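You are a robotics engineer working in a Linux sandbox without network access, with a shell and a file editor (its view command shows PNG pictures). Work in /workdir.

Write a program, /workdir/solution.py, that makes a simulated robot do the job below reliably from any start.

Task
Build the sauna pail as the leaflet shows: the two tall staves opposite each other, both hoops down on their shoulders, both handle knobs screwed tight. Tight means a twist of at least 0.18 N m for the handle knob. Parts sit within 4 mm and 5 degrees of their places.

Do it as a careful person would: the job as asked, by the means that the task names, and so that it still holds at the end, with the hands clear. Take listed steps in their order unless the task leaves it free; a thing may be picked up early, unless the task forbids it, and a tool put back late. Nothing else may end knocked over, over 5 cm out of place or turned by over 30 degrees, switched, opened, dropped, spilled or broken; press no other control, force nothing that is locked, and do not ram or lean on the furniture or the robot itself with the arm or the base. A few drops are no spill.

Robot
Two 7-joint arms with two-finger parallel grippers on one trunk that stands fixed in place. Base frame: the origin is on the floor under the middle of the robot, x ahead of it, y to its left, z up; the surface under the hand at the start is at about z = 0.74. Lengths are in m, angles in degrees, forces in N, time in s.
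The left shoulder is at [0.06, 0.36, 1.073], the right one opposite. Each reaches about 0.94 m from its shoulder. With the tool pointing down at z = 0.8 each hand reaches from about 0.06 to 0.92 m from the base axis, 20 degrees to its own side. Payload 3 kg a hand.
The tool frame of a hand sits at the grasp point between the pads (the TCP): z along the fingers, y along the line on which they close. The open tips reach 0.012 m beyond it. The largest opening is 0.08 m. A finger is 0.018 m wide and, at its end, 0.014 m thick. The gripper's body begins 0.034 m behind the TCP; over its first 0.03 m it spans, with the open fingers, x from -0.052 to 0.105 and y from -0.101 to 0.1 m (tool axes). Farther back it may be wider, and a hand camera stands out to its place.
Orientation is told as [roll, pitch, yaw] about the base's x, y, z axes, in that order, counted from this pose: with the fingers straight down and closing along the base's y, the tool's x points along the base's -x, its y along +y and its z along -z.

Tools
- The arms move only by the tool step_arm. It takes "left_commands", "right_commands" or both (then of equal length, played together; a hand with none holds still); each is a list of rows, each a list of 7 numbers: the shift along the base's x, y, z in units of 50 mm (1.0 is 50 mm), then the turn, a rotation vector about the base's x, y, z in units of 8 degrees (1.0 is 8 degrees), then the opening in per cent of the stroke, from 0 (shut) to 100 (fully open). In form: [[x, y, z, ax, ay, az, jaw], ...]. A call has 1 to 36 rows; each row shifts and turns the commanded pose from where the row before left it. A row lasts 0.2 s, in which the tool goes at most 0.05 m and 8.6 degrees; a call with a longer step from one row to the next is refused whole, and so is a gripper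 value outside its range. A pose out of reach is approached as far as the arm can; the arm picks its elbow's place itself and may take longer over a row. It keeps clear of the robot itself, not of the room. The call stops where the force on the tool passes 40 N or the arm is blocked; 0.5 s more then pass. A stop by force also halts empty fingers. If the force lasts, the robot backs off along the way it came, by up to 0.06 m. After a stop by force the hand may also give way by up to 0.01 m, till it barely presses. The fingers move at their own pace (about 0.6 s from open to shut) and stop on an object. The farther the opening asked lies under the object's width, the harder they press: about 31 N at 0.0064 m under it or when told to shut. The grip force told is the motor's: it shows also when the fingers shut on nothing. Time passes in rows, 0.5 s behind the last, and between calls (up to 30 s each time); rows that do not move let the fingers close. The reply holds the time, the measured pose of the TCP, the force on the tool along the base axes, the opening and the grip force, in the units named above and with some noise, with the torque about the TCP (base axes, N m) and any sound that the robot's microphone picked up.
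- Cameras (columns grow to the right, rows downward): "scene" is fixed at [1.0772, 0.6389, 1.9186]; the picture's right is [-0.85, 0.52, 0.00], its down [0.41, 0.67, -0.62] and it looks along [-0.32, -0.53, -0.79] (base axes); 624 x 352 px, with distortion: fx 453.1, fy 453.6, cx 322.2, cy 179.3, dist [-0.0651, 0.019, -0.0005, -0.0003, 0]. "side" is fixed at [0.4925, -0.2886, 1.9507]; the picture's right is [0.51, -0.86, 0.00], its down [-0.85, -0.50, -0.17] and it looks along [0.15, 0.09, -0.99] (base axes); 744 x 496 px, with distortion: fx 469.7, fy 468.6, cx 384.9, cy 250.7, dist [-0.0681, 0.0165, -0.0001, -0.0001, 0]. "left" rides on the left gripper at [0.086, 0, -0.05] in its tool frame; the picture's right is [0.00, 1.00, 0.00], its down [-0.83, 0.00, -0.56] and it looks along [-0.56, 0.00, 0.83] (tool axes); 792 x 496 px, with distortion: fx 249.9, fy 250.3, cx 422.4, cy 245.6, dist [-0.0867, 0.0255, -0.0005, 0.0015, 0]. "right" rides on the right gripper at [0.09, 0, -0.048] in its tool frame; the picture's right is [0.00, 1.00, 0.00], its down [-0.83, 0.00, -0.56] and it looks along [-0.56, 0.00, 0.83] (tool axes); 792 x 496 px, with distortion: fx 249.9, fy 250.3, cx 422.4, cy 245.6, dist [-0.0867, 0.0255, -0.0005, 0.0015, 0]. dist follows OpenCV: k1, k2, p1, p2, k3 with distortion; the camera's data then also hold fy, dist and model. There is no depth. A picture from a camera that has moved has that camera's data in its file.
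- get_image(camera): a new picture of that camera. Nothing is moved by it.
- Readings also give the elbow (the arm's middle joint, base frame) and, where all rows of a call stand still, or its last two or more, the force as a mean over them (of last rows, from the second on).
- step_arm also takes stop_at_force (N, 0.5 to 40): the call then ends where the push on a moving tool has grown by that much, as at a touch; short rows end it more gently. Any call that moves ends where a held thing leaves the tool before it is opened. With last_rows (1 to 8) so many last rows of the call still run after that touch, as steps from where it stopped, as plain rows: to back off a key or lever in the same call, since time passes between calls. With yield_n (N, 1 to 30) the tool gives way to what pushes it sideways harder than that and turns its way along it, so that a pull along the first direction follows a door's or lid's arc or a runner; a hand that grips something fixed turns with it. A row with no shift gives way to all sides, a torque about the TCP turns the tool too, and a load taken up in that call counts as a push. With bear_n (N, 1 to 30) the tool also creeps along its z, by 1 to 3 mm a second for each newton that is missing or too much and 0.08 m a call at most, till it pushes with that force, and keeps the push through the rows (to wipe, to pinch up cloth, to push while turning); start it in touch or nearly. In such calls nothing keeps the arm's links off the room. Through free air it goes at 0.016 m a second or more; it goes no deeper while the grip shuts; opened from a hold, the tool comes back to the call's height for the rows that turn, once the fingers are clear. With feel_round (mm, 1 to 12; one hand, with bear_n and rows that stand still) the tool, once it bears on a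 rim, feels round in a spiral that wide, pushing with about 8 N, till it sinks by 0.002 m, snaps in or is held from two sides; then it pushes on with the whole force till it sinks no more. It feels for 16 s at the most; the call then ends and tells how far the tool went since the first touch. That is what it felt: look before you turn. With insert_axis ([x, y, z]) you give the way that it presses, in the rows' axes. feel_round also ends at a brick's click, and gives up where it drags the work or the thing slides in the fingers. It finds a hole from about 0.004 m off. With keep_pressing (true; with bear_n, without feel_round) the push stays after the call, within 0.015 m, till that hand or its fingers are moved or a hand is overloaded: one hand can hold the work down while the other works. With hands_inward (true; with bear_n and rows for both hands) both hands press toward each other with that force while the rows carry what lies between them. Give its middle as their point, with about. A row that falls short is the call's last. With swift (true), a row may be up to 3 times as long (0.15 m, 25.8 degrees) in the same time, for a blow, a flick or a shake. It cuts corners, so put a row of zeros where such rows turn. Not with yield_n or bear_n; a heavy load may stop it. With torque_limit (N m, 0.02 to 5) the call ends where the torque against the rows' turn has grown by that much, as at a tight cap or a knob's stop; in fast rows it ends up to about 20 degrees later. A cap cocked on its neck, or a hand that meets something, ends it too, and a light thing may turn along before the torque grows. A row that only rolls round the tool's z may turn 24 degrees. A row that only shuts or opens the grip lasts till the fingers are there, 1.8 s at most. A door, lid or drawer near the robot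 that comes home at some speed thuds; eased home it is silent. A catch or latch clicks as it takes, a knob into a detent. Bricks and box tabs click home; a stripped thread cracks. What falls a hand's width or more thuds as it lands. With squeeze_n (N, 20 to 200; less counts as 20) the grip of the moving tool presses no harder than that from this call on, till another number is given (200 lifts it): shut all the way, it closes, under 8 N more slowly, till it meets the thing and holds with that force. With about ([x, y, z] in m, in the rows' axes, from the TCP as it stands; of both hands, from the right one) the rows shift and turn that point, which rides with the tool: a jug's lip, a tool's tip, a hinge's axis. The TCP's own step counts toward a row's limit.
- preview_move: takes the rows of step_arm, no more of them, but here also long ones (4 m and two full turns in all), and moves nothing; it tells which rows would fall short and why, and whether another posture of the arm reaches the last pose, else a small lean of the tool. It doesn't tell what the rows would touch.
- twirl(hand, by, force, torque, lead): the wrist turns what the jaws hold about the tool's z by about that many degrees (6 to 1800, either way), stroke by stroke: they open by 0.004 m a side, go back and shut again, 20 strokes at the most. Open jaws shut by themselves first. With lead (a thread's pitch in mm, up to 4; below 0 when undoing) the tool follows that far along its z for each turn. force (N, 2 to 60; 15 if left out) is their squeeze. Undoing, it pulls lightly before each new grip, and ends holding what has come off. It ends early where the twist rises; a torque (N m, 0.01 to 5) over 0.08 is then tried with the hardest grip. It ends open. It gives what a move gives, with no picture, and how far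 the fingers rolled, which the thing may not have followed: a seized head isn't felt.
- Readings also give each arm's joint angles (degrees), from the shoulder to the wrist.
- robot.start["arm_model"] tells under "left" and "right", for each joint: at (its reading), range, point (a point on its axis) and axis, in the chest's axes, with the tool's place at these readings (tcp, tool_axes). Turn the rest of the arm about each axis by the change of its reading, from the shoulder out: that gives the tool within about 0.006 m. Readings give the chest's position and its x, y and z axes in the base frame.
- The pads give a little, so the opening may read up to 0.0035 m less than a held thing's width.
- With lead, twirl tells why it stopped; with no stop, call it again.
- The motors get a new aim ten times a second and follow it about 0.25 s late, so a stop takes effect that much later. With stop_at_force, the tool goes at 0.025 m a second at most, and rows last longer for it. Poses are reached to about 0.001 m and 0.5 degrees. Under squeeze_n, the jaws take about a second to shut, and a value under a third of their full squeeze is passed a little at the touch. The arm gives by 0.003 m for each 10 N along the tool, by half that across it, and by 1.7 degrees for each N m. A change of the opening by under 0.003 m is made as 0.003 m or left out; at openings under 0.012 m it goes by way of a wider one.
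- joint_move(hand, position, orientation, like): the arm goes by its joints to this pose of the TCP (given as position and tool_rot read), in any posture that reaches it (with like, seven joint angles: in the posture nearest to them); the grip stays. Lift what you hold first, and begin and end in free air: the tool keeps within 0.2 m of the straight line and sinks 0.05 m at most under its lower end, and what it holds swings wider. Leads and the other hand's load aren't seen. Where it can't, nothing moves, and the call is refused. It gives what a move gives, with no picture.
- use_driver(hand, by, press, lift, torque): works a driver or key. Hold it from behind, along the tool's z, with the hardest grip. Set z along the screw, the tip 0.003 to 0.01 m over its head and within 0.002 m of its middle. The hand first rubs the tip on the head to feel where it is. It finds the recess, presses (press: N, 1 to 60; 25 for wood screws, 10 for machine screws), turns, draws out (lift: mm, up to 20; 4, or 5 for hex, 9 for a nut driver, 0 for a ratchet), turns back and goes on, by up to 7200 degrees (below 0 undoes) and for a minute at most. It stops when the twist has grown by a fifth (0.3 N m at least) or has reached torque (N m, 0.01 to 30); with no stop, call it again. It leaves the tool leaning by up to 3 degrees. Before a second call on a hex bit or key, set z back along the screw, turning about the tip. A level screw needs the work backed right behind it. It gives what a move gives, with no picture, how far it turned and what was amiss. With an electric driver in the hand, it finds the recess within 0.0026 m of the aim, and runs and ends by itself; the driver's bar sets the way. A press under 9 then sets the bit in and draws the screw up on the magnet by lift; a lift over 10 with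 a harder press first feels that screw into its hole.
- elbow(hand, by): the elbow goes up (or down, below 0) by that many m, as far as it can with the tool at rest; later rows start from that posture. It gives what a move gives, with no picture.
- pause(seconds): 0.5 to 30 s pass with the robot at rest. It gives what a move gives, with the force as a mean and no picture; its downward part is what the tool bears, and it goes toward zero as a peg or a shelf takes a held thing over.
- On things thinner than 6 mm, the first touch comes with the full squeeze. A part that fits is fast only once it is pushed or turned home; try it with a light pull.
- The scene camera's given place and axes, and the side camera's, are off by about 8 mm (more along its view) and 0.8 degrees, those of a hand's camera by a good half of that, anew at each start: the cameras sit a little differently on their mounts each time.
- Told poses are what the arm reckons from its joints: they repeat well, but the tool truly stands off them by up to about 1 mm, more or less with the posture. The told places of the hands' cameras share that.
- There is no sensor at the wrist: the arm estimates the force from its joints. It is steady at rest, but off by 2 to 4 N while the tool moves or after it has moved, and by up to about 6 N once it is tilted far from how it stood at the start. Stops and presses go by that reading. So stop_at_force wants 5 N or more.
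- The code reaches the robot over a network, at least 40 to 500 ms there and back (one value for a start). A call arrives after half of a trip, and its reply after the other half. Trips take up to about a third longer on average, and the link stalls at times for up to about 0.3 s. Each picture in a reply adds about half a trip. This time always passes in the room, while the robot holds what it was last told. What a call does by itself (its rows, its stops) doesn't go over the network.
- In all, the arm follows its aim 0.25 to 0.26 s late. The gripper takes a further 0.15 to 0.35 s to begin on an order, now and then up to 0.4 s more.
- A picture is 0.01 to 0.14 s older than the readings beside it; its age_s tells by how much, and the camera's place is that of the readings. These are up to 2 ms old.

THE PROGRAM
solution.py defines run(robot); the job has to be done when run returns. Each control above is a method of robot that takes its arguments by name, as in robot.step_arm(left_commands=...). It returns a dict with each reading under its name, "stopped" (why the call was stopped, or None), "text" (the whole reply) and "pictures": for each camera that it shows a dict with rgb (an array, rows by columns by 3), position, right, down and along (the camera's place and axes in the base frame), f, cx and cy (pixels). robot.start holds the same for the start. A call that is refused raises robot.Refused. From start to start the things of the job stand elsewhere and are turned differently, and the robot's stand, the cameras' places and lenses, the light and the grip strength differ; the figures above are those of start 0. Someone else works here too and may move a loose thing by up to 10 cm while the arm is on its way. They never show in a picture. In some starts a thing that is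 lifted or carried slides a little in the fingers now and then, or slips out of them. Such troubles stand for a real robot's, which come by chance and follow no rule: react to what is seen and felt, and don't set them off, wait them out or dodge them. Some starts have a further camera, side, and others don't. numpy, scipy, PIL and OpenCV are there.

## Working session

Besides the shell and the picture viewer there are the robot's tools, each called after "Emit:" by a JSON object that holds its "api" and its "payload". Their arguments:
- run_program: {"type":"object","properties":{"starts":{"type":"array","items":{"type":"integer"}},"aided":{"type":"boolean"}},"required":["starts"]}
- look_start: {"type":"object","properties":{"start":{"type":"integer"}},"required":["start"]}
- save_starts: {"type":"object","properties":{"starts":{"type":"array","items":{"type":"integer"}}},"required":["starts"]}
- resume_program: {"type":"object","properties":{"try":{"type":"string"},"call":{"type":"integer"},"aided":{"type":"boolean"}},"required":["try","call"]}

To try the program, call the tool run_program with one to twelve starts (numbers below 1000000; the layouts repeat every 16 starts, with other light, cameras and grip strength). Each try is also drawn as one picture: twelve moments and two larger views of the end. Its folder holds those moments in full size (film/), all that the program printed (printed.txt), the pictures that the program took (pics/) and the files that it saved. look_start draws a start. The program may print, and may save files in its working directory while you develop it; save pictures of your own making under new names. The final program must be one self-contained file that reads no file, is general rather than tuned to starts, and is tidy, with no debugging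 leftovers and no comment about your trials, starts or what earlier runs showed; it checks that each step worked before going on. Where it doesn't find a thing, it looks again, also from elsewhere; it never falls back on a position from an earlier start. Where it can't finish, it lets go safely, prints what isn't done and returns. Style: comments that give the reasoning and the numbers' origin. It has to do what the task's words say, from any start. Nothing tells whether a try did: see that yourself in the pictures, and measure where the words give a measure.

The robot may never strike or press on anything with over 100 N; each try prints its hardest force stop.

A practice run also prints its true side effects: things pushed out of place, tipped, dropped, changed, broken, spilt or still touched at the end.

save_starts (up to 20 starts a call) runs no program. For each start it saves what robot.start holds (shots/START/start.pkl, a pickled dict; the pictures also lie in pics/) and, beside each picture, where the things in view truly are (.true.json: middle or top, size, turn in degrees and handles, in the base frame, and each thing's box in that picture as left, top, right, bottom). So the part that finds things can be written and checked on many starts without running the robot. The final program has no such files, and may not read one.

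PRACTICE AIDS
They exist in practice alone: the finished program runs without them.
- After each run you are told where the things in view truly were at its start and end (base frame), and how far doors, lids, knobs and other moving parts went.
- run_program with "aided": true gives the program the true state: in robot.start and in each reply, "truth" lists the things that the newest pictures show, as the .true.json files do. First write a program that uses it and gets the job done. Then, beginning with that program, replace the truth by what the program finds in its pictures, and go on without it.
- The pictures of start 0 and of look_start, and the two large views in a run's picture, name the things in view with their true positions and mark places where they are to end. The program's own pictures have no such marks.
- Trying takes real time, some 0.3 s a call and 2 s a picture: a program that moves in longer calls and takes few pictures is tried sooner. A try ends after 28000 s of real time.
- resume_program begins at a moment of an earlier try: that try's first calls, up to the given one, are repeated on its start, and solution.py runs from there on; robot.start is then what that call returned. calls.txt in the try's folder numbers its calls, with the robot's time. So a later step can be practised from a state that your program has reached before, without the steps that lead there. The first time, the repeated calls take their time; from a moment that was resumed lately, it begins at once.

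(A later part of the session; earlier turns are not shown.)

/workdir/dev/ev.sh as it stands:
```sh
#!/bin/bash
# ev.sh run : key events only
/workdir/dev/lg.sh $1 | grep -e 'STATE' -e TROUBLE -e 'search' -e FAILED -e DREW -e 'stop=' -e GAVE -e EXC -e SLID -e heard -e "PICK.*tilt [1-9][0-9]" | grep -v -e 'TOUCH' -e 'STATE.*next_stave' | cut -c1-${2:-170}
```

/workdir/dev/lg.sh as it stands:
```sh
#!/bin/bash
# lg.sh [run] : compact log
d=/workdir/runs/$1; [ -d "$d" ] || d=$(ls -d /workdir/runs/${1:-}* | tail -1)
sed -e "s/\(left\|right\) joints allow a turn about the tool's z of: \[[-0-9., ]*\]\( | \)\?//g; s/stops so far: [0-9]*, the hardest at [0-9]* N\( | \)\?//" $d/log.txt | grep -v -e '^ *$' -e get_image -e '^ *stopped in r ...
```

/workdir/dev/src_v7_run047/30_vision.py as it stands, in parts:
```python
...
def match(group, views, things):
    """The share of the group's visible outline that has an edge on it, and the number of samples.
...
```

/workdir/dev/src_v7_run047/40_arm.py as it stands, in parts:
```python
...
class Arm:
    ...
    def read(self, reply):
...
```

View /workdir/runs/047_start46/film.png

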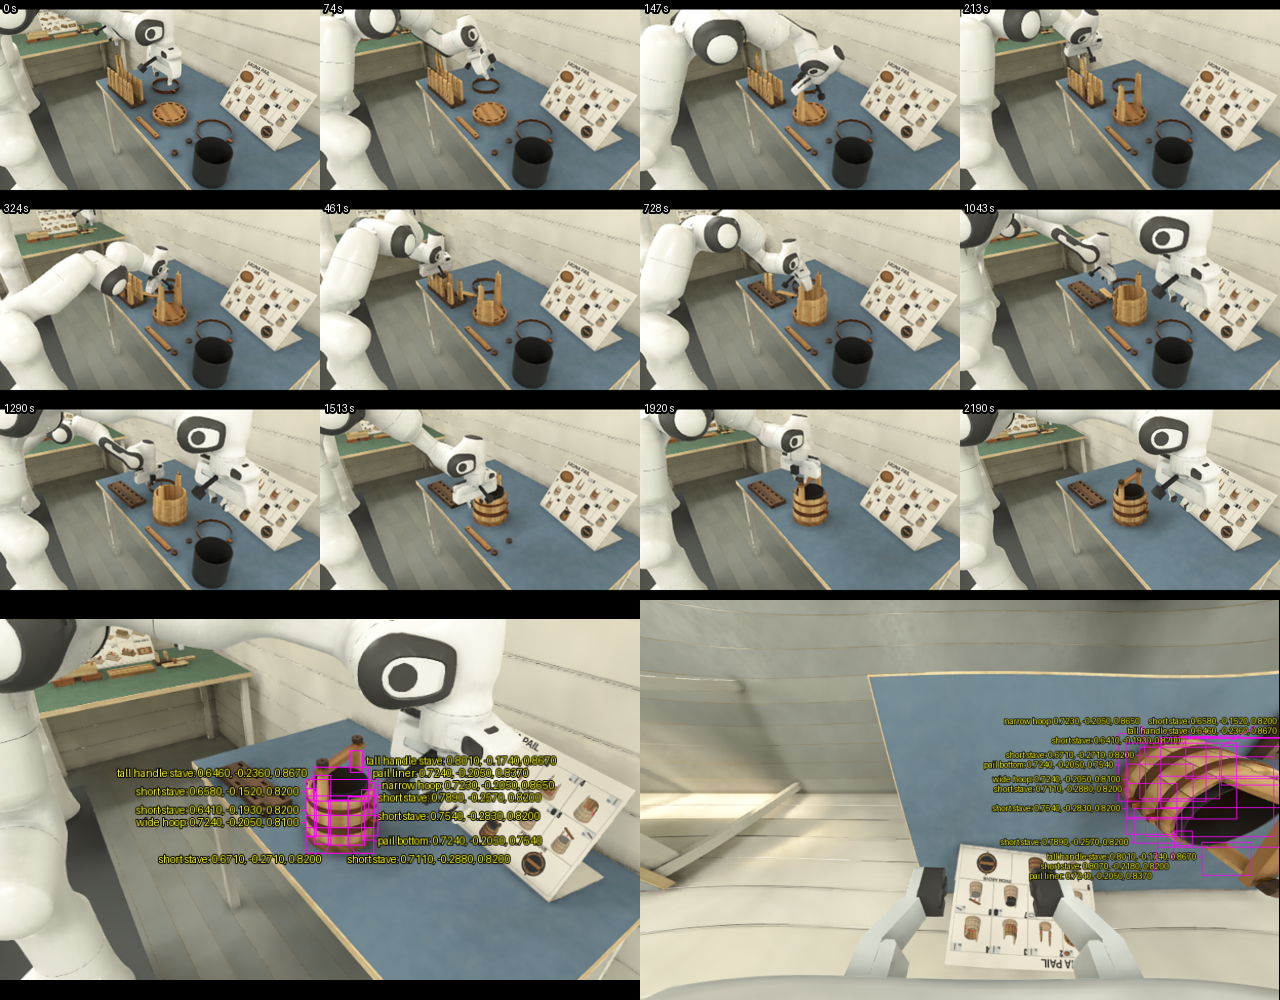

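```bash
cd /workdir && cat > dev/t29.py <<'EOF'
import re,glob,numpy as np,sys
def parse(f):
    out=[]
    for l in open(f):
        m=re.match(r'#(\d+) t=([\d.]+) (\w+) (\w+) rows=(\d+) (\{.*\}) p=(\[.*?\]) r=(\[.*?\]) F=(\[.*?\]) M=(\[.*?\]) w=([\d.-]+) g=([\d.-]+) q=(\[.*?\])',l)
        if m: out.append(dict(n=int(m[1]),name=m[3],arm=m[4],rows=int(m[5]),p=np.array(eval(m[7])),r=np.array(eval(m[8])),F=np.array(eval(m[9])),M=np.array(eval(m[10])),w=float(m[11]),g=float(m[12]),q=eval(m[13])))
        elif l.startswith('  > '): out.append(dict(name='say',text=l[4:].strip()))
    return out
if __name__=='__main__':
  free=[]
  for f in sorted(glob.glob('runs/047_*/log.txt')):
    L=parse(f); C=[c for c in L if c['name']!='say']
    for a,b in zip(C,C[1:]):
        if a['g']<1 and b['g']<1 and a['arm']==b['arm'] and b['rows']<=2 and b['name']=='step_arm' and a['p'][2]>0.98:
            free.append((abs(b['r'][2]-a['r'][2]),1e3*np.linalg.norm(b['p']-a['p']),b['M'][2]-a['M'][2]))
    if f.split('/')[1][-2:] in sys.argv:
      print(f)
      for i,c in enumerate(L):
        if c['name']=='say' and c['text'].startswith('stroke'):
            pre,cl,ld,op=[x for x in L[:i] if x['name']!='say'][-4:]
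            print('  free %.2f closed %.2f loaded %.2f opened %.2f | %.2f | yaw %.1f %.1f %.1f dp %.1f Fz %.1f w %.1f g %.0f'%(pre['M'][2],cl['M'][2],ld['M'][2],op['M'][2],ld['M'][2]-op['M'][2],cl['r'][2],ld['r'][2],op['r'][2],1e3*np.linalg.norm(op['p']-ld['p']),ld['F'][2]-op['F'][2],ld['w']*1e3,ld['g']))
        if c['name']=='say' and (c['text'].startswith('knob seen') or c['text'].startswith('track pail') and any(x['name']=='twirl' for x in L[max(0,i-60):i])): print('   ',c['text'][:110])
  free=np.array(free)
  for lo,hi in ((0,.05),(.05,.25),(.25,.6),(.6,2)):
    s=free[(free[:,0]>=lo)&(free[:,0]<hi)]; print(lo,hi,len(s),'sd',s[:,2].std().round(3),'max',abs(s[:,2]).max(initial=0))
EOF
python dev/t29.py 46 49 52
```

```text
runs/047_start46/log.txt
    track pail ok 0.82 n=166 moved [-0.  -0.7 -0.9] [-0.3 -0.1 -0.1] -> pail [ 723.6 -204.2  740.1] yaw 21.6 tilt 
    knob seen 0.93 [-1.3  0.1  1.6] [ 0.  -0.  59.9]
  free -0.10 closed -0.12 loaded -0.17 opened -0.30 | 0.13 | yaw 81.9 75.9 76.0 dp 0.1 Fz 4.9 w 29.5 g 32
  free -0.20 closed -0.19 loaded 0.03 opened -0.07 | 0.10 | yaw 75.6 69.8 69.9 dp 0.1 Fz 4.1 w 29.0 g 32
  free -0.17 closed -0.20 loaded -0.15 opened -0.25 | 0.10 | yaw 69.6 63.7 63.8 dp 0.1 Fz 4.4 w 28.6 g 32
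  free -0.24 closed -0.24 loaded -0.02 opened -0.19 | 0.17 | yaw 63.9 58.0 58.1 dp 0.4 Fz 4.0 w 28.6 g 32
  free -0.28 closed -0.18 loaded 0.26 opened -0.08 | 0.34 | yaw 57.6 52.0 52.0 dp 0.3 Fz 3.9 w 28.6 g 33
    track pail ok 0.88 n=134 moved [0.1 1.  0.1] [0.3 0.1 0.3] -> pail [ 723.3 -203.2  740.2] yaw 22.0 tilt 0.2
    knob seen 0.92 [-1.5 -0.1  1.5] [ -0.   -0.  -14.7]
    track pail ok 0.95 n=329 moved [-0.4 -0.1  0.6] [ 0.1 -0.  -0.3] -> pail [ 722.9 -203.5  740.8] yaw 21.6 tilt 
    track pail ok 0.90 n=239 moved [ 0.  -0.9 -0.8] [-0.3  0.1  0.4] -> pail [ 723.3 -204.3  739.9] yaw 22.0 tilt 
    knob seen 0.91 [-1.2  0.2  1.9] [-0.  -0.   4.9]
  free 0.08 closed 0.03 loaded 0.01 opened -0.14 | 0.15 | yaw 87.2 81.5 81.5 dp 0.0 Fz 5.4 w 29.5 g 31
  free -0.14 closed -0.13 loaded 0.17 opened 0.04 | 0.13 | yaw 81.5 75.6 75.6 dp 0.1 Fz 5.2 w 29.3 g 32
  free 0.11 closed 0.08 loaded -0.10 opened 0.02 | -0.12 | yaw 75.1 69.1 69.1 dp 1.7 Fz 2.3 w 28.6 g 31
  free 0.05 closed 0.04 loaded 0.03 opened -0.19 | 0.22 | yaw 69.1 63.6 63.6 dp 0.0 Fz 5.5 w 28.6 g 32
  free -0.26 closed -0.18 loaded 0.16 opened -0.08 | 0.24 | yaw 63.1 57.9 57.8 dp 0.1 Fz 5.5 w 28.6 g 32
  free -0.05 closed -0.03 loaded 0.20 opened -0.09 | 0.29 | yaw 57.4 52.0 51.9 dp 0.0 Fz 5.5 w 28.6 g 31
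    track pail ok 0.91 n=219 moved [ 0.2 -0.  -0.1] [ 0.1 -0.1 -0.1] -> pail [ 723.5 -204.3  739.8] yaw 21.9 tilt 
    knob seen 0.94 [-0.1  0.3  2.4] [ 0.  -0.  36.2]
    track pail ok 0.95 n=354 moved [-0.5  0.1  1.4] [-0.  -0.1 -0.2] -> pail [ 723.  -204.3  741.2] yaw 21.7 tilt 
    track pail ok 0.95 n=354 moved [-0.  0. -0.] [0. 0. 0.] -> pail [ 723.  -204.3  741.2] yaw 21.7 tilt 0.1
    track pail ok 0.95 n=354 moved [ 0. -0.  0.] [ 0. -0. -0.] -> pail [ 723.  -204.3  741.2] yaw 21.7 tilt 0.1
    track pail ok 0.95 n=352 moved [0. 0. 0.] [ 0. -0. -0.] -> pail [ 723.  -204.3  741.2] yaw 21.7 tilt 0.1
runs/047_start49/log.txt
    track pail ok 0.93 n=142 moved [ 0.2  0.5 -0. ] [ 0.3 -0.1  0.3] -> pail [ 725.9 -206.3  740.2] yaw 42.7 tilt 
    knob seen 0.94 [-2.3  1.2  1. ] [-0.  -0.   2.5]
  free -0.07 closed -0.04 loaded 0.12 opened -0.10 | 0.22 | yaw 105.2 99.8 99.9 dp 0.2 Fz 2.7 w 29.4 g 36
  free -0.10 closed -0.09 loaded 0.19 opened -0.02 | 0.21 | yaw 99.4 93.9 94.0 dp 0.0 Fz 3.3 w 29.4 g 36
  free -0.06 closed -0.07 loaded 0.09 opened -0.06 | 0.15 | yaw 93.5 87.7 87.4 dp 2.5 Fz 3.1 w 29.1 g 36
  free -0.04 closed -0.07 loaded 0.01 opened -0.16 | 0.17 | yaw 87.4 81.7 81.8 dp 0.1 Fz 4.6 w 28.6 g 36
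  free -0.15 closed -0.17 loaded 0.11 opened -0.13 | 0.24 | yaw 81.4 76.0 76.2 dp 0.1 Fz 5.0 w 28.6 g 36
  free -0.13 closed -0.12 loaded 0.17 opened -0.12 | 0.29 | yaw 75.4 70.1 70.2 dp 0.3 Fz 7.1 w 28.6 g 36
    track pail ok 0.92 n=125 moved [-1.3  0.8 -0.5] [-0.1  0.1 -1.4] -> pail [ 724.4 -206.6  739.8] yaw 41.3 tilt 
    knob seen 0.94 [-1.8  0.8  1.6] [ -0.   -0.  -11.9]
    track pail ok 0.91 n=306 moved [ 1.  -1.   0.6] [-0.3 -0.1  0. ] -> pail [ 725.9 -206.7  740.3] yaw 41.4 tilt 
    track pail ok 0.93 n=274 moved [-0.7 -0.3 -1. ] [0.1 0.2 1.1] -> pail [ 725.6 -207.4  739.3] yaw 42.4 tilt 0.2
    knob seen 0.89 [-1.8  0.1  2.2] [ 0.  -0.  21.2]
  free 0.04 closed 0.05 loaded 0.10 opened 0.04 | 0.06 | yaw 123.7 117.8 117.8 dp 0.1 Fz 5.2 w 29.3 g 35
  free 0.05 closed 0.05 loaded 0.05 opened -0.02 | 0.07 | yaw 117.8 111.9 111.9 dp 0.1 Fz 5.1 w 29.3 g 36
  free -0.02 closed -0.01 loaded 0.14 opened 0.04 | 0.10 | yaw 111.9 106.2 106.2 dp 0.1 Fz 5.6 w 29.3 g 36
  free 0.06 closed 0.08 loaded 0.15 opened -0.02 | 0.17 | yaw 105.8 100.1 100.1 dp 0.1 Fz 5.7 w 29.3 g 36
  free 0.00 closed -0.01 loaded 0.12 opened -0.01 | 0.13 | yaw 100.1 94.1 94.1 dp 0.3 Fz 5.3 w 29.1 g 36
  free -0.01 closed -0.02 loaded 0.04 opened 0.01 | 0.03 | yaw 93.8 87.8 87.8 dp 0.1 Fz 5.2 w 28.6 g 34
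  free 0.02 closed -0.01 loaded 0.24 opened 0.00 | 0.24 | yaw 87.8 82.3 82.3 dp 0.2 Fz 5.4 w 28.6 g 36
  free 0.01 closed -0.01 loaded 0.30 opened 0.00 | 0.30 | yaw 81.8 76.4 76.4 dp 0.2 Fz 5.6 w 28.6 g 36
    track pail ok 0.87 n=219 moved [-0.3  0.2  0.8] [-0.  -0.2  0.3] -> pail [ 725.3 -207.5  740.1] yaw 42.8 tilt 
    knob seen 0.93 [-1.6 -1.   1.3] [  0.   -0.  -12.9]
    track pail ok 0.95 n=382 moved [0.1 0.2 0.6] [-0.  -0.1 -0.8] -> pail [ 725.2 -207.3  740.7] yaw 42.0 tilt 0.0
runs/047_start52/log.txt
    track pail ok 0.70 n=120 moved [-0.5 -0.8 -1. ] [-0.3 -0.   0.4] -> pail [ 729.1 -221.3  739.1] yaw 16.9 tilt 
    knob seen 0.91 [-1.3 -0.5  2. ] [-0.  -0.  56.6]
  free 0.02 closed 0.06 loaded 0.08 opened -0.01 | 0.09 | yaw 133.3 127.7 127.7 dp 0.1 Fz 4.9 w 29.3 g 39
  free -0.03 closed 0.02 loaded 0.02 opened 0.11 | -0.09 | yaw 127.2 121.1 121.1 dp 2.5 Fz 2.4 w 28.7 g 39
  free 0.21 closed 0.19 loaded 0.25 opened 0.08 | 0.17 | yaw 121.1 115.5 114.9 dp 2.4 Fz 3.5 w 28.6 g 39
  free 0.09 closed 0.10 loaded 0.48 opened 0.25 | 0.23 | yaw 114.9 109.8 109.8 dp 0.2 Fz 4.7 w 28.6 g 39
  free 0.06 closed 0.11 loaded 0.32 opened -0.01 | 0.33 | yaw 109.0 103.6 103.7 dp 0.2 Fz 5.6 w 28.6 g 39
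    track pail ok 0.83 n=212 moved [-0.5  0.2  0.7] [ 0.1 -0.  -0.6] -> pail [ 728.6 -221.3  739.8] yaw 16.2 tilt 
    knob seen 0.87 [-1.2 -0.7  1.6] [  0.   -0.  -15.4]
    track pail ok 0.92 n=302 moved [0.7 0.6 0.7] [ 0.3  0.  -0.2] -> pail [ 729.1 -220.5  740.5] yaw 16.0 tilt 0.3
    track pail ok 0.90 n=216 moved [-0.  -0.6 -0.7] [-0.2  0.   0.5] -> pail [ 729.2 -221.1  739.7] yaw 16.5 tilt 
    knob seen 0.92 [0.5 0.3 1.3] [ 0.  -0.  53.6]
  free -0.10 closed -0.11 loaded 0.03 opened -0.08 | 0.11 | yaw 130.1 124.6 124.6 dp 0.1 Fz 4.9 w 29.3 g 39
  free -0.10 closed -0.10 loaded -0.06 opened 0.01 | -0.07 | yaw 124.1 118.5 118.5 dp 2.4 Fz 3.9 w 28.7 g 39
  free -0.08 closed -0.07 loaded 0.14 opened -0.06 | 0.20 | yaw 118.4 112.7 112.7 dp 0.1 Fz 5.1 w 28.6 g 39
  free -0.09 closed -0.10 loaded 0.28 opened 0.04 | 0.24 | yaw 112.3 106.7 106.6 dp 0.1 Fz 5.7 w 28.6 g 39
  free 0.04 closed 0.06 loaded 0.42 opened 0.10 | 0.32 | yaw 106.1 100.9 100.9 dp 0.1 Fz 5.7 w 28.6 g 39
    track pail ok 0.92 n=275 moved [-0.7 -0.5 -0.5] [-0.1  0.  -0.6] -> pail [ 728.7 -221.8  739.2] yaw 16.0 tilt 
    knob seen 0.9 [0.2 1.3 1.8] [ -0.   -0.  -17.1]
    track pail ok 0.94 n=358 moved [-0.5  0.1  1.3] [-0.  -0.1  0.3] -> pail [ 728.2 -221.8  740.5] yaw 16.2 tilt 
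    track pail ok 0.94 n=356 moved [-0.  0. -0.] [0. 0. 0.] -> pail [ 728.2 -221.8  740.5] yaw 16.2 tilt 0.1
    track pail ok 0.94 n=358 moved [ 0. -0.  0.] [ 0. -0. -0.] -> pail [ 728.2 -221.8  740.5] yaw 16.2 tilt 0.1
    track pail ok 0.94 n=356 moved [ 0.  0. -0.] [-0. -0.  0.] -> pail [ 728.2 -221.8  740.5] yaw 16.2 tilt 0.1
0 0.05 102 sd 0.032 max 0.16999999999999998
0.05 0.25 7 sd 0.03 max 0.06
0.25 0.6 65 sd 0.053 max 0.14
0.6 2 12 sd 0.068 max 0.19
```

```bash
cd /workdir && cat > dev/t30.py <<'EOF'
import sys; sys.argv=sys.argv[:1]
exec(open('dev/t29.py').read().split("if __name__")[0])
for f in sorted(glob.glob('runs/047_*/log.txt')+glob.glob('runs/036_*/log.txt')):
    L=parse(f); ang=[]; st=[]
    for i,c in enumerate(L):
        if c['name']!='say': continue
        if c['text'].startswith('stroke'):
            ld,op=[x for x in L[:i] if x['name']!='say'][-2:]
            st.append('%5.2f%s%s'%(ld['M'][2]-op['M'][2],'*' if np.linalg.norm(op['p']-ld['p'])>0.0008 else ' ','w' if ld['w']>0.0288 else ' '))
        if c['text'].startswith('knob seen'):
            a=(float(c['text'].replace(']',' ').split()[-1])+30)%60-30
            if st: print(f[5:16],'%6.1f -> %6.1f'%(last,a),' '.join(st)); st=[]
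            last=a
EOF
python dev/t30.py; grep -l -i "crack" runs/*/log.txt | head
```

```text
036_start26    0.4 ->  -10.0  0.18 w  0.26 w
036_start26   17.3 ->  -10.3  0.06 w  0.09 w  0.15 w  0.17 w  0.13 w  0.22    0.34* 
036_start30   -9.6 ->  -15.6  0.08*w -0.02    0.20    0.31  
036_start30    3.6 ->  -11.3  0.22 w  0.15 w  0.09 w  0.10    0.28  
036_start31   -0.7 ->  -14.6  0.19 w  0.21 w  0.17 w  0.25    0.30  
036_start31   23.2 ->  -17.7  0.09 w  0.08 w  0.12 w  0.23 w  0.18 w  0.14 w  0.04    0.24*   0.35  
036_start37   -8.7 ->  -16.8  0.15 w -0.07*   0.21*   0.35  
036_start37   12.5 ->   -9.1  0.09 w  0.13 w  0.17 w  0.03    0.18    0.28  
036_start38   -0.4 ->  -13.7  0.14 w  0.23 w  0.15 w  0.21    0.32  
036_start38   22.8 ->   -8.6  0.06 w  0.09 w  0.07 w  0.06*w -0.05    0.17    0.21    0.33  
036_start39   -6.7 ->   -9.7  0.12 w  0.05 w  0.29  
036_start39    5.3 ->  -13.7  0.15 w  0.08 w -0.11*   0.19    0.21    0.27  
036_start40    0.9 ->   -7.7  0.18 w  0.21 w  0.31*w
036_start40   -2.8 ->  -11.1  0.20 w  0.14 w  0.00 w  0.25  
036_start41   -8.2 ->  -11.0  0.10 w  0.01    0.25  
036_start41   -2.1 ->  -17.0  0.06 w -0.02 w  0.19    0.19    0.29  
036_start43   -4.3 ->  -15.9  0.13 w  0.03 w  0.17    0.21    0.27  
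036_start43    9.1 ->  -11.0  0.14 w  0.11 w -0.01 w  0.13    0.21    0.33  
036_start44   -5.4 ->   -8.5  0.03 w -0.03    0.22    0.25 w
047_start45   -5.8 ->  -13.4  0.13 w  0.07 w  0.16    0.37  
047_start45   15.4 ->  -11.0  0.03 w  0.09 w  0.11 w  0.06 w  0.04*   0.22    0.29  
047_start46   -0.1 ->  -14.7  0.13 w  0.10 w  0.10    0.17    0.34  
047_start46    4.9 ->  -23.8  0.15 w  0.13 w -0.12*   0.22    0.24    0.29  
047_start47   -4.6 ->  -17.9  0.05*w -0.01    0.19    0.23*   0.28  
047_start47   14.1 ->  -12.8  0.08 w  0.13 w  0.05 w -0.07    0.12    0.22    0.26  
047_start48   -6.3 ->   -8.7  0.22 w  0.06 w  0.27  
047_start48   -1.7 ->  -17.1  0.19 w  0.04 w  0.18    0.24    0.33  
047_start49    2.5 ->  -11.9  0.22 w  0.21 w  0.15*w  0.17    0.24    0.29  
047_start49   21.2 ->  -12.9  0.06 w  0.07 w  0.10 w  0.17 w  0.13 w  0.03    0.24    0.30  
047_start50    0.2 ->   -9.5  0.20 w  0.14 w -0.04*   0.25  
047_start50    6.1 ->   -9.5  0.14 w  0.14 w  0.03 w  0.20    0.25  
047_start51   -1.0 ->  -14.9  0.14 w  0.15*w  0.04*   0.21    0.31  
047_start51    4.3 ->  -10.6  0.14 w  0.17 w  0.10 w  0.07*   0.28  
047_start52   -3.4 ->  -15.4  0.09 w -0.09*   0.17*   0.23    0.33  
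047_start52   -6.4 ->  -17.1  0.11 w -0.07*   0.20    0.24    0.32  
047_start53   -0.5 ->  -10.6  0.13 w  0.16 w  0.02    0.25  
047_start53    0.1 ->  -23.5  0.17 w  0.15 w  0.00    0.20    0.27  
047_start54    3.1 ->  -15.1  0.16 w  0.20 w  0.18 w  0.02*   0.21    0.48  
047_start54   19.4 ->   -8.8  0.04 w  0.08 w  0.11 w  0.17 w  0.12 w  0.09    0.26  
047_start55   -5.2 ->  -19.3  0.21 w  0.22 w  0.06*w  0.22    0.36  
047_start55   16.0 ->  -22.7  0.08 w  0.09 w  0.10 w  0.11 w  0.08 w -0.01    0.14    0.21    0.26  
047_start56   -2.6 ->  -12.5  0.17 w  0.27 w
047_start56    3.2 ->  -13.1  0.16 w  0.24 w  0.27 w
```

```bash
cd /workdir && dev/ev.sh 047_start46 150 | head -70; grep -E '^#10[2-5] ' runs/047_start46/log.txt | cut -c1-260
```

```text
 > search True 1.00 n=348 pail [726.7 -196.3 742.2] yaw -8.0 tilt 0.3
 > search True 0.94 n=787 rack [615.5 134.9 739.7] yaw -176.3 tilt 0.1
 > search True 0.88 n=213 liner [628.4 -613.3 739.2] yaw 4.0 tilt 0.1
 > search True 1.00 n=672 wide hoop [888.4 76.1 740.7] yaw 86.7 tilt 0.0
 > search True 1.00 n=610 narrow hoop [825.1 -443.3 741.1] yaw 96.7 tilt 0.0
 > search True 1.00 n=525 handle bar [564.4 -222.9 740.5] yaw 91.9 tilt 0.0
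 > search True 1.00 n=110 first knob [674.4 -427.3 740.] yaw 63.6 tilt 0.0
 > search True 0.98 n=126 second knob [574.1 -448.2 739.9] yaw 1.6 tilt 0.0
#68 t=217.9 right rows=20 p=[0.729, -0.0925, 1.044] r=[0.0, -29.9, -7.8] F=[0.2, 1.9, -0.8] w=0.0 g=23.3 stop=row 15: the held thing left the tool
 heard: thud | row 15: the held thing left the tool
 > TROUBLE the short stave is not in the fingers
 > STATE 68 locate 
 > search True 0.84 n=261 short stave [755.7 -8.1 751.6] yaw -148.7 tilt 90.3 mid [728. 36. 747.] xup -0.95
 > search True 0.89 n=272 short stave [753.3 -7.8 758.9] yaw -59.6 tilt 94.0 mid [727. 37. 750.] xup -1.0
 > search False 0.89 n=272 short stave [753.3 -7.8 758.9] yaw -59.6 tilt 94.0 mid [727. 37. 750.] xup -1.0
 > STATE 83 rescue short stave
 > PICK right short stave [753.3 -7.8 758.9] yaw -59.6 tilt 94.0 [121. -10. 0.] [0.003 0. -0.01]
#89 t=294.5 right rows=2 p=[0.7584, -0.0178, 0.7559] r=[0.2, -9.9, 120.8] F=[0.1, 0.3, -1.1] w=0.026 g=32.2 stop=row 2: the held thing left the tool
 > follow short stave FAILED 0.22 n=19 0.0 in hand [0. 0. 0.] [0. 0. 0.]
 > TROUBLE the short stave has slid in the fingers
 > STATE 91 put_back 
 > follow short stave FAILED 0.17 n=19 0.0 in hand [0. 0. 0.] [0. 0. 0.]
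 > STATE 97 rescue short stave
 > PICK right short stave [7.489e+02 6.000e-01 7.584e+02] yaw -62.2 tilt 94.1 [119. -10. 0.] [0.003 0. -0.01]
 > TROUBLE the short stave is not in the fingers
 > STATE 101 locate 
 > TROUBLE the right arm fell short
 > STATE 105 locate 
 > search True 0.81 n=287 short stave [749.1 4.2 751.1] yaw -156.3 tilt 88.9 mid [724. 50. 748.] xup -0.94
 > search True 0.89 n=266 short stave [746.7 5.1 757.4] yaw -63.2 tilt 94.0 mid [723. 52. 749.] xup -1.0
 > search False 0.89 n=266 short stave [746.7 5.1 757.4] yaw -63.2 tilt 94.0 mid [723. 52. 749.] xup -1.0
 > STATE 120 rescue short stave
 > STATE 135 rescue short stave
 > STATE 150 rescue short stave
 > STATE 165 rescue short stave
 > STATE 180 rescue short stave
 > STATE 196 rescue short stave
 > STATE 211 rescue short stave
 > STATE 225 rescue short stave
 > STATE 239 rescue short stave
 > STATE 252 rescue short stave
 > STATE 252 insert short stave
 > PICK right short stave [746.7 5.1 757.4] yaw -63.2 tilt 94.0 [117. 10. -0.] [0.003 0. -0.01]
 > PICK left short stave [721.4 6.2 758.4] yaw -93.0 tilt 94.0 [86. 25. -0.] [-0.006 0. 0.105]
 > track short stave FAILED 0.22 n=112 moved [0. 0. 0.] [0. 0. 0.] -> short stave [721.4 6.2 758.4] yaw -93.0 tilt 94.0
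 > search True 0.96 n=306 short stave [723.5 4.3 759.] yaw -115.4 tilt 93.3 mid [726. 56. 751.] xup -1.0
 > search True 0.96 n=314 short stave [723.2 4.9 757.3] yaw -91.7 tilt 93.9 mid [726. 57. 749.] xup -1.0
 > search False 0.96 n=314 short stave [723.2 4.9 757.3] yaw -91.7 tilt 93.9 mid [726. 57. 749.] xup -1.0
 > TROUBLE the left arm does not reach so far
 > STATE 304 put_back 
 > track short stave FAILED 0.50 n=115 moved [0. 0. 0.] [0. 0. 0.] -> short stave [723.2 4.9 757.3] yaw -91.7 tilt 93.9
 > STATE 310 rescue short stave
 > STATE 310 insert short stave
 > PICK left short stave [723.2 4.9 757.3] yaw -91.7 tilt 93.9 [87. 25. -0.] [-0.006 0. 0.105]
 > track short stave FAILED 0.38 n=112 moved [0. 0. 0.] [0. 0. 0.] -> short stave [723.2 4.9 757.3] yaw -91.7 tilt 93.9
 > search True 0.99 n=306 short stave [722.7 4.2 760.4] yaw -116.5 tilt 94.0 mid [726. 56. 752.] xup -1.0
 > search True 0.95 n=318 short stave [722.4 5.1 757.] yaw -92.2 tilt 93.9 mid [726. 57. 749.] xup -1.0
 > search False 0.95 n=318 short stave [722.4 5.1 757.] yaw -92.2 tilt 93.9 mid [726. 57. 749.] xup -1.0
 > TROUBLE the left arm does not reach so far
 > STATE 333 put_back 
 > STATE 339 rescue short stave
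 > STATE 339 draw_out short stave 
 > DREW short stave [743.3 6. 757.2] yaw -92.7 tilt 93.8
 > STATE 347 insert short stave
 > PICK left short stave [743.3 6. 757.2] yaw -92.7 tilt 93.8 [86. 40. -0.] [-0.006 0. 0.105]
 > follow short stave ok 0.97 n=102 13.3 SLID in hand [1.3 -0.2 -1.1] [0.3 -0.3 -1.9]
 > track rack FAILED 0.00 n=0 moved [0. 0. 0.] [0. 0. 0.] -> rack [616.1 133.8 740.] yaw -176.4 tilt 0.0
 > search False 0.00 n=0 rack [616.1 133.8 740.] yaw -176.4 tilt 0.0
 > STATE 385 set_part wide hoop
 > STATE 385 insert wide hoop
#102 t=331.6 step_arm right rows=2 {} p=[0.7559, -0.0076, 0.7685] r=[-0.3, -10.2, 118.8] F=[0.3, -0.2, -1.7] M=[-0.02, 0.05, -0.02] w=0.0429 g=0.1 q=[13, 71, 22, 53, -12, 59, -91] stop=None
#103 t=340.0 step_arm right rows=36 {} p=[0.705, -0.0234, 1.0253] r=[0.6, -0.1, 2.4] F=[-0.6, 1.3, -2.1] M=[-0.24, -0.06, -0.13] w=0.0429 g=0.0 q=[24, 35, 4, 75, -2, 70, 26] stop=None
#104 t=341.2 step_arm right rows=2 {} p=[0.7038, -0.0234, 1.0262] r=[0.5, 0.6, 0.1] F=[-0.5, -0.1, -1.1] M=[-0.13, -0.02, -0.14] w=0.0429 g=0.0 q=[24, 35, 4, 74, -2, 71, 28] stop=None
#105 t=342.8 step_arm right rows=4 {} p=[0.7013, -0.0247, 1.013] r=[0.5, 0.6, 0.1] F=[0.0, 0.3, -0.6] M=[0.05, 0.02, -0.14] w=0.0429 g=0.1 q=[24, 35, 4, 76, -2, 69, 28] stop=None
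```

```bash
cd /workdir && cat dev/src/10_geometry.py dev/src/20_kit.py
```

```text
import itertools
from collections import namedtuple
from contextlib import suppress

import cv2
import numpy as np
from scipy.ndimage import map_coordinates
from scipy.spatial import ConvexHull
from scipy.spatial.transform import Rotation

# ------------------------------------------------------------------ frames
# Poses are 4 x 4 matrices in the base frame, lengths in m, angles in degrees.

TOLERANCE, TURN_TOLERANCE = 0.004, 5.0  # the task's
UP = np.array([0.0, 0.0, 1.0])
FINGERS_DOWN = np.diag([-1.0, 1.0, -1.0, 1.0])  # the tool's axes at zero roll, pitch and yaw


def frame(position=(0, 0, 0), yaw=0.0, pitch=0.0, roll=0.0):
    pose = np.eye(4)
    pose[:3, :3] = Rotation.from_euler("xyz", [roll, pitch, yaw], degrees=True).as_matrix()
    pose[:3, 3] = position
    return pose


def tool(position, yaw=0.0, lean=0.0, roll=0.0):
    """A tool pose. It leans about the closing line; below 0 the camera's side is the low one."""
    return frame(position, yaw, lean, roll) @ FINGERS_DOWN


def tool_angles(pose):
    """Yaw, lean and roll, as tool() takes them."""
    return Rotation.from_matrix((pose @ FINGERS_DOWN)[:3, :3]).as_euler("xyz", degrees=True)[::-1]


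def upright(pose):
    """The tool pose with the same closing line that leans least."""
    across = pose[:3, 1]
    down = unit(across * across[2] - UP)
    pose = pose.copy()
    pose[:3, :3] = np.array([np.cross(across, down), across, down]).T
    return pose


def backed(pose, by):
    """The tool pose as nearly straight above as the fingers can slide off what is between them."""
    return shifted(pose, -by * upright(pose)[:3, 2])


def inverse(pose):
    back = np.eye(4)
    back[:3, :3] = pose[:3, :3].T
    back[:3, 3] = -pose[:3, :3].T @ pose[:3, 3]
    return back


def carry(pose, points):
    return np.asarray(points, float) @ pose[:3, :3].T + pose[:3, 3]


def shifted(pose, by):
    pose = pose.copy()
    pose[:3, 3] += by
    return pose


def placed(pose, position):
    return shifted(pose, position - pose[:3, 3])


def sliding(start, goal):
    """Six poses along the level way from the start to over the goal; the first quarter is left out."""
    return [shifted(start, share * (goal - start)[:3, 3] * (1, 1, 0)) for share in np.linspace(0.25, 1, 6)]


def twist(step):
    """The pose of a small step: a shift in m, then a rotation vector in radians."""
    pose = np.eye(4)
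    pose[:3, :3] = Rotation.from_rotvec(step[3:]).as_matrix()
    pose[:3, 3] = step[:3]
    return pose


def unit(vectors):
    return vectors / (np.linalg.norm(vectors, axis=-1, keepdims=True) + 1e-12)


def heading(angle):
    return np.array([np.cos(np.radians(angle)), np.sin(np.radians(angle)), 0.0])


def bearing(vector):
    return np.degrees(np.arctan2(vector[1], vector[0]))


def wrap(angle, period=360.0):
    return (angle + period / 2) % period - period / 2


def yaw_of(pose):
    return bearing(pose[:3, 0])


def tilt_of(pose):
    return np.degrees(np.arccos(np.clip(pose[2, 2], -1, 1)))


def apart(a, b):
    """Distance and angle between two poses."""
    turn = Rotation.from_matrix(a[:3, :3] @ b[:3, :3].T).magnitude()
    return np.linalg.norm(a[:3, 3] - b[:3, 3]), np.degrees(turn)


# ------------------------------------------------------------------ solids
# One model of each thing serves both to find it in pictures and to keep clear of it.

def prism(outline, low, high):
    return [(x, y, z) for x, y in outline for z in (low, high)]


def box(xs, ys, zs):
    return list(itertools.product(xs, ys, zs))


def circle(radius, count=48, x=0.0, y=0.0):
    return [(x + radius * c, y + radius * s) for c, s, _ in map(heading, np.arange(count) * 360 / count)]


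class Shape:
    """A union of convex solids, each given by its corners. Holes are (anticlockwise outline,
    height) on a face that looks up; only their rims are modelled."""

    def __init__(self, solids, holes=(), spacing=0.004):
        self.solids = [np.array(corners, float) for corners in solids]
        planes, edges = [], []
        for corners in self.solids:
            hull = ConvexHull(corners)
            _, first = np.unique(np.round(hull.equations, 5) + 0.0, axis=0, return_index=True)
            planes.append(hull.equations[first])
            for face, others in enumerate(hull.neighbors):
                for k, other in enumerate(others):
                    sides = hull.equations[[face, other], :3]
                    if face < other and sides[0] @ sides[1] < 0.9999:
                        edges.append((*corners[np.delete(hull.simplices[face], k)], *sides, False))
        for outline, z in holes:
            rim = np.c_[outline, np.full(len(outline), z)]
            for a, b in zip(rim, np.roll(rim, -1, axis=0)):
                edges.append((a, b, UP, unit(np.cross(UP, b - a)), True))
        samples = []
        for a, b, one, two, hole in edges:
            count = max(1, round(np.linalg.norm(b - a) / spacing))
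            samples += [np.r_[a + (b - a) * (k + 0.5) / count, unit(b - a), one, two, hole]
                        for k in range(count)]
        samples = np.array(samples)
        self.points, self.tangents, self.one, self.two = (samples[:, k:k + 3] for k in (0, 3, 6, 9))
        self.hole = samples[:, 12] > 0
        self.planes = np.vstack(planes).astype(np.float32)
        self.starts = np.cumsum([0] + [len(p) for p in planes[:-1]])
        self.corners = np.vstack(self.solids)
        self.low, self.high = self.corners.min(axis=0), self.corners.max(axis=0)
        self.box, self.middle = np.array(box(*zip(self.low, self.high))), (self.low + self.high) / 2
        dense = np.vstack([self.corners, self.points])
        self.skin = dense[np.unique(np.round(dense / 0.004), axis=0, return_index=True)[1]]

    def distance(self, points):
        """How far each point lies outside; a lower bound, and exact in front of a face."""
        beyond = points.astype(np.float32) @ self.planes[:, :3].T + self.planes[:, 3]
        return np.maximum.reduceat(beyond, self.starts, axis=1).min(axis=1)

    def nearest(self, points, within):
        points = points[((points > self.low - within) & (points < self.high + within)).all(axis=1)]
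        return min(within, float(self.distance(points).min())) if len(points) else within

    def first_hit(self, origin, rays):
        """The multiple of each ray at which it meets the shape; infinite where it passes by."""
        hits = np.full(len(rays), np.inf)
        ends = (np.array([self.low, self.high]) - origin)[:, None] / np.where(rays == 0, 1e-9, rays)
        near = ends.min(axis=0).max(axis=1) <= ends.max(axis=0).min(axis=1)
        rate = (rays[near] @ self.planes[:, :3].T).astype(np.float32)
        rate[rate == 0] = 1e-9
        at = -(self.planes[:, :3] @ origin + self.planes[:, 3]).astype(np.float32) / rate
        enter = np.maximum.reduceat(np.where(rate < 0, at, -np.inf), self.starts, axis=1)
        leave = np.minimum.reduceat(np.where(rate > 0, at, np.inf), self.starts, axis=1)
        hits[near] = np.where((enter < leave) & (enter > 0), enter, np.inf).min(axis=1)
        return hits


class Place:
    """A pose that counts from a parent, if it has one: a thing to sit in or on, or a hand."""

    def __init__(self, local, parent=None):
        self.local, self.parent = local, parent

    @property
    def pose(self):
        return self.local if self.parent is None else self.parent.pose @ self.local

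    @pose.setter
    def pose(self, pose):
        local = pose.copy() if self.parent is None else inverse(self.parent.pose) @ pose
        local[:3, :3] = Rotation.from_matrix(local[:3, :3]).as_matrix()  # or rounding errors would build up
        self.local = local

    @property
    def position(self):
        return self.pose[:3, 3]


class Thing(Place):
    def __init__(self, name, shape, local, parent=None):
        super().__init__(local, parent)
        self.name, self.shape = name, shape

    @property
    def place(self):
        return Place(self.local, self.parent)

    @place.setter
    def place(self, place):
        self.local, self.parent = place.local, place.parent

    @property
    def middle(self):
        return carry(self.pose, self.shape.middle)

    @property
    def fallen(self):
        """Whether it is loose, yet does not stand on the table."""
        return self.parent is None and (tilt_of(self.pose) > TURN_TOLERANCE or self.position[2] > TABLE + TOLERANCE)

    @property
    def rolls(self):
        """Whether it is a knob that lies on its side."""
        return self.shape is KNOB and self.parent is None and abs(self.pose[2, 2]) < 0.5

    def excess(self, seat):
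        """How far its highest-standing corner is over where it would be on the seat."""
        return (carry(self.pose, self.shape.corners) - carry(seat.pose, self.shape.corners))[:, 2].max()

    def rests_on(self, seat):
        shift, turn = apart(self.pose, seat.pose)
        return max(shift, self.excess(seat)) < TOLERANCE and turn < TURN_TOLERANCE


class Room:
    """Some things as they stand now, to try many poses against."""

    def __init__(self, things):
        self.things = list(things)
        self.poses = [thing.pose for thing in self.things]
        boxes = np.array([carry(p, t.shape.box) for t, p in zip(self.things, self.poses)]).reshape(-1, 8, 3)
        self.low, self.high = boxes.min(axis=1), boxes.max(axis=1)

    def gaps(self, bodies, within=0.03):
        """For each thing, the free space to the nearest of the (shape, pose) pairs, up to `within`."""
        gaps = np.full(len(self.things), within)
        for shape, pose in bodies:
            corners = carry(pose, shape.corners)
            near = (self.low - within < corners.max(axis=0)) & (self.high + within > corners.min(axis=0))
            for k in np.flatnonzero(near.all(axis=1)):
                other, between = self.things[k].shape, inverse(self.poses[k]) @ pose
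                gaps[k] = min(gaps[k], other.nearest(carry(between, shape.skin), within),
                              shape.nearest(carry(inverse(between), other.skin), within))
        return gaps

    def first_hit(self, origin, rays):
        hits = np.full(len(rays), np.inf)
        for thing, pose in zip(self.things, self.poses):
            hits = np.minimum(hits, thing.shape.first_hit(carry(inverse(pose), origin), rays @ pose[:3, :3]))
        return hits


# ------------------------------------------------------------------ the kit
# The parts' own dimensions, measured on close pictures of them; good to about 0.5 mm.

TABLE = 0.74
TABLE_TOP = np.array([(0.52, -0.85), (1.1, 0.45)])  # its near right and far left corner
BOTTOM_HEIGHT = 0.028
SLOT_RADIUS = 0.0795  # of the twelve slots, and so of the tenons, studs and the bar's holes
TENON = 0.020
SHOULDERS, STAVE_HEIGHT, NECK_HEIGHT, STUD_HEIGHT = (0.0305, 0.0905), 0.125, 0.195, 0.218  # above the tenon
RACK_HEIGHT, RACK_ROWS, RACK_PITCH = 0.027, 0.066, 0.053
LINER_RADIUS, LINER_HEIGHT = 0.071, 0.139
BAR_HEIGHT, KNOB_HEIGHT = 0.014, 0.020


def on_table(pose):
    return frame((*pose[:2, 3], TABLE), yaw_of(pose))


def tipped(shape, pitch, spin=0):
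    """A pose on the table, spun about its own axis and then tipped over towards x."""
    pose = frame(pitch=pitch) @ frame(yaw=spin)
    return shifted(pose, (TABLE - carry(pose, shape.corners)[:, 2].min()) * UP)


def stave_shape(tall):
    """The origin is where the tenon meets the body; x points out of the pail."""

    def section(radius, z):
        # A twelfth of the ring, less 0.6 mm a side, flat on the inside.
        half = 15 - np.degrees(0.0006 / radius)
        arc = [radius * heading(a) + [-SLOT_RADIUS, 0, z] for a in np.linspace(-half, half, 5)]
        return arc + box([-0.0054], (-0.0194, 0.0194), [z])

    def step(radius, low, high, chamfer):
        return section(radius, low) + section(radius, high - 1.8 * chamfer) + section(radius - chamfer, high)

    tenon = box((-0.0046, 0.0046), (-0.0127, 0.0127), (0.001, 0.0034 - TENON)) + box((-0.003, 0.003), (-0.011, 0.011), [-TENON])
    body = [step(0.0945, 0, SHOULDERS[0], 0.001), step(0.0902, 0.028, SHOULDERS[1], 0.001), step(0.0862, 0.088, STAVE_HEIGHT, 0.0032)]
    return Shape([tenon] + body + NECK.solids * tall)


def ledges(tall):
    """The short edges across a stave's two sides, as pairs of ends: at its top, its upper shoulder and its neck."""
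    top, chamfer, foot, shoulder = (radius * heading(14.6) + (-SLOT_RADIUS, 0, z) for radius, z in (
        (0.083, STAVE_HEIGHT), (0.0862, STAVE_HEIGHT - 0.0058), (0.0862, SHOULDERS[1]), (0.0892, SHOULDERS[1])))
    ends = [((-0.0054, 0.0194, STAVE_HEIGHT), top), (top, chamfer), (foot, shoulder)]
    ends += [box((-0.0054, 0.0046), [0.0126], [NECK_HEIGHT]), box((-0.002, 0.002), [0.002], [STUD_HEIGHT])] * tall
    return np.vstack([ends, np.array(ends) * (1, -1, 1)])


def tube(radius, wall, height, count):
    outer, inner = circle(radius, count), circle(radius - wall, count)
    return [prism([outer[k - 1], outer[k], inner[k - 1], inner[k]], 0, height) for k in range(count)]


def hoop_shape(radius, height):
    """The two ears lie along x."""
    ears = [box((s * (radius - 0.001), s * (radius + 0.018)), (-0.0068, 0.0068), (0, height)) for s in (-1, 1)]
    return Shape(tube(radius, 0.002, height, 48) + ears, spacing=0.006)


def knob_shape():
    """Three pairs of lobes, one of them along x, on a brass collar."""
    solids = [prism(circle(0.009, 16), 0, 0.0065)]
    for axis in (0, 60, 120):
        solids.append([0.009 * heading(axis + end) + radius * heading(axis + end + a) + z * UP
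                       for end in (0, 180) for a in range(-75, 76, 30)
                       for radius, z in ((0.0062, 0.0062), (0.0062, 0.0181), (0.0043, KNOB_HEIGHT))])
    return Shape(solids, [(circle(0.0034, 16), KNOB_HEIGHT)])


SLOTS = [frame(SLOT_RADIUS * heading(30 * k) + BOTTOM_HEIGHT * UP, 30 * k) for k in range(12)]
RACK_SLOTS = [frame((row * RACK_ROWS, (k - 2.5) * RACK_PITCH, RACK_HEIGHT)) for row in (0.5, -0.5) for k in range(6)]
SLOT_OUTLINE = [(0.0049, -0.0134, 0), (0.0049, 0.0134, 0), (-0.0049, 0.0134, 0), (-0.0049, -0.0134, 0)]

NECK = Shape([box((-0.0054, 0.0046), (-0.0166, 0.0166), [0.119]) + box((-0.0054, 0.0046), (-0.0126, 0.0126), [NECK_HEIGHT]),
              prism(circle(0.003, 10), NECK_HEIGHT - 0.001, STUD_HEIGHT - 0.001) + prism(circle(0.0022, 10), NECK_HEIGHT, STUD_HEIGHT)])
SHORT, TALL = stave_shape(False), stave_shape(True)
LEDGES = {SHORT: ledges(False), TALL: ledges(True)}
BOTTOM = Shape([prism(circle(0.095, 72), 0, BOTTOM_HEIGHT)],
               [(carry(slot, SLOT_OUTLINE)[:, :2], BOTTOM_HEIGHT) for slot in SLOTS])
RACK = Shape([box((-0.0513, 0.0513), (-0.1588, 0.1588), (0, RACK_HEIGHT))],
             [(carry(slot, SLOT_OUTLINE)[:, :2], RACK_HEIGHT) for slot in RACK_SLOTS], spacing=0.006)
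WIDE_HOOP, NARROW_HOOP = hoop_shape(0.093, 0.024), hoop_shape(0.089, 0.014)
EARS = {hoop: Shape(hoop.solids[-2:], spacing=0.003) for hoop in (WIDE_HOOP, NARROW_HOOP)}
LINER = Shape(tube(LINER_RADIUS, 0.003, LINER_HEIGHT, 36) + [prism(circle(0.069, 12), 0, 0.003)], spacing=0.008)
BAR = Shape([box((-0.097, 0.097), (-0.013, 0.013), (0, BAR_HEIGHT))],
            [(circle(0.0041, 16, x), BAR_HEIGHT) for x in (-SLOT_RADIUS, SLOT_RADIUS)])
KNOB = knob_shape()

# What falls comes to lie on a face: a stave on its flat one or on its shoulders, a knob on its
# collar, on its head, or on its side, where it rolls like a wheel of 16 mm radius.
UPRIGHT = [frame(TABLE * UP)]
ON_LOBES = [placed(tipped(KNOB, 90, spin), (TABLE + 0.016) * UP) for spin in range(30, 360, 60)]
RESTS = {shape: [tipped(shape, 90, 180), tipped(shape, 94)] for shape in (SHORT, TALL)}
RESTS[KNOB] = [UPRIGHT[0], tipped(KNOB, 180), ON_LOBES[0], ON_LOBES[0] @ frame(yaw=30)]

# The hand in its tool frame, after the robot's description and the hands' pictures of each other.
HAND = Shape([box((-0.020, 0.020), (-0.102, 0.102), [-0.035]) + box((-0.032, 0.032), (-0.102, 0.102), (-0.085, -0.1)),
              box((-0.053, -0.02), (-0.018, 0.018), (-0.047, -0.085)),  # plug
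              box([0.025], (-0.008, 0.008), (-0.08, -0.1)) + box([0.085], (-0.008, 0.008), (-0.062, -0.082)),  # stalk
              [(x, y, z) for x, z in ((0.074, -0.062), (0.096, -0.044), (0.112, -0.066), (0.09, -0.085))
               for y in (-0.013, 0.013)],  # camera
              prism(circle(0.045, 12), -0.1, -0.155),  # flange
              prism(circle(0.03, 8, -0.048, -0.048) + circle(0.04, 8), -0.108, -0.14)], spacing=0.006)
# One finger, with its pad's face at y = 0.
FINGER = Shape([box((-0.009, 0.009), (0, 0.009), [0.0115]) + box((-0.009, 0.009), (0, 0.014), (0.004, -0.011)),
                box((-0.009, 0.009), (0.007, 0.015), [-0.002]) + box((-0.0105, 0.0105), (0.002, 0.028), [-0.036])])
# Round the wrist's centre: x points to the flange, or to the elbow; y is the axis of joint 6.
WRIST = Shape([box((-0.05, 0.135), (-0.055, 0.055), (-0.056, 0.082))], spacing=0.02)
FOREARM = Shape([box((-0.055, 0.38), (-0.06, 0.13), (-0.055, 0.055))], spacing=0.02)
```

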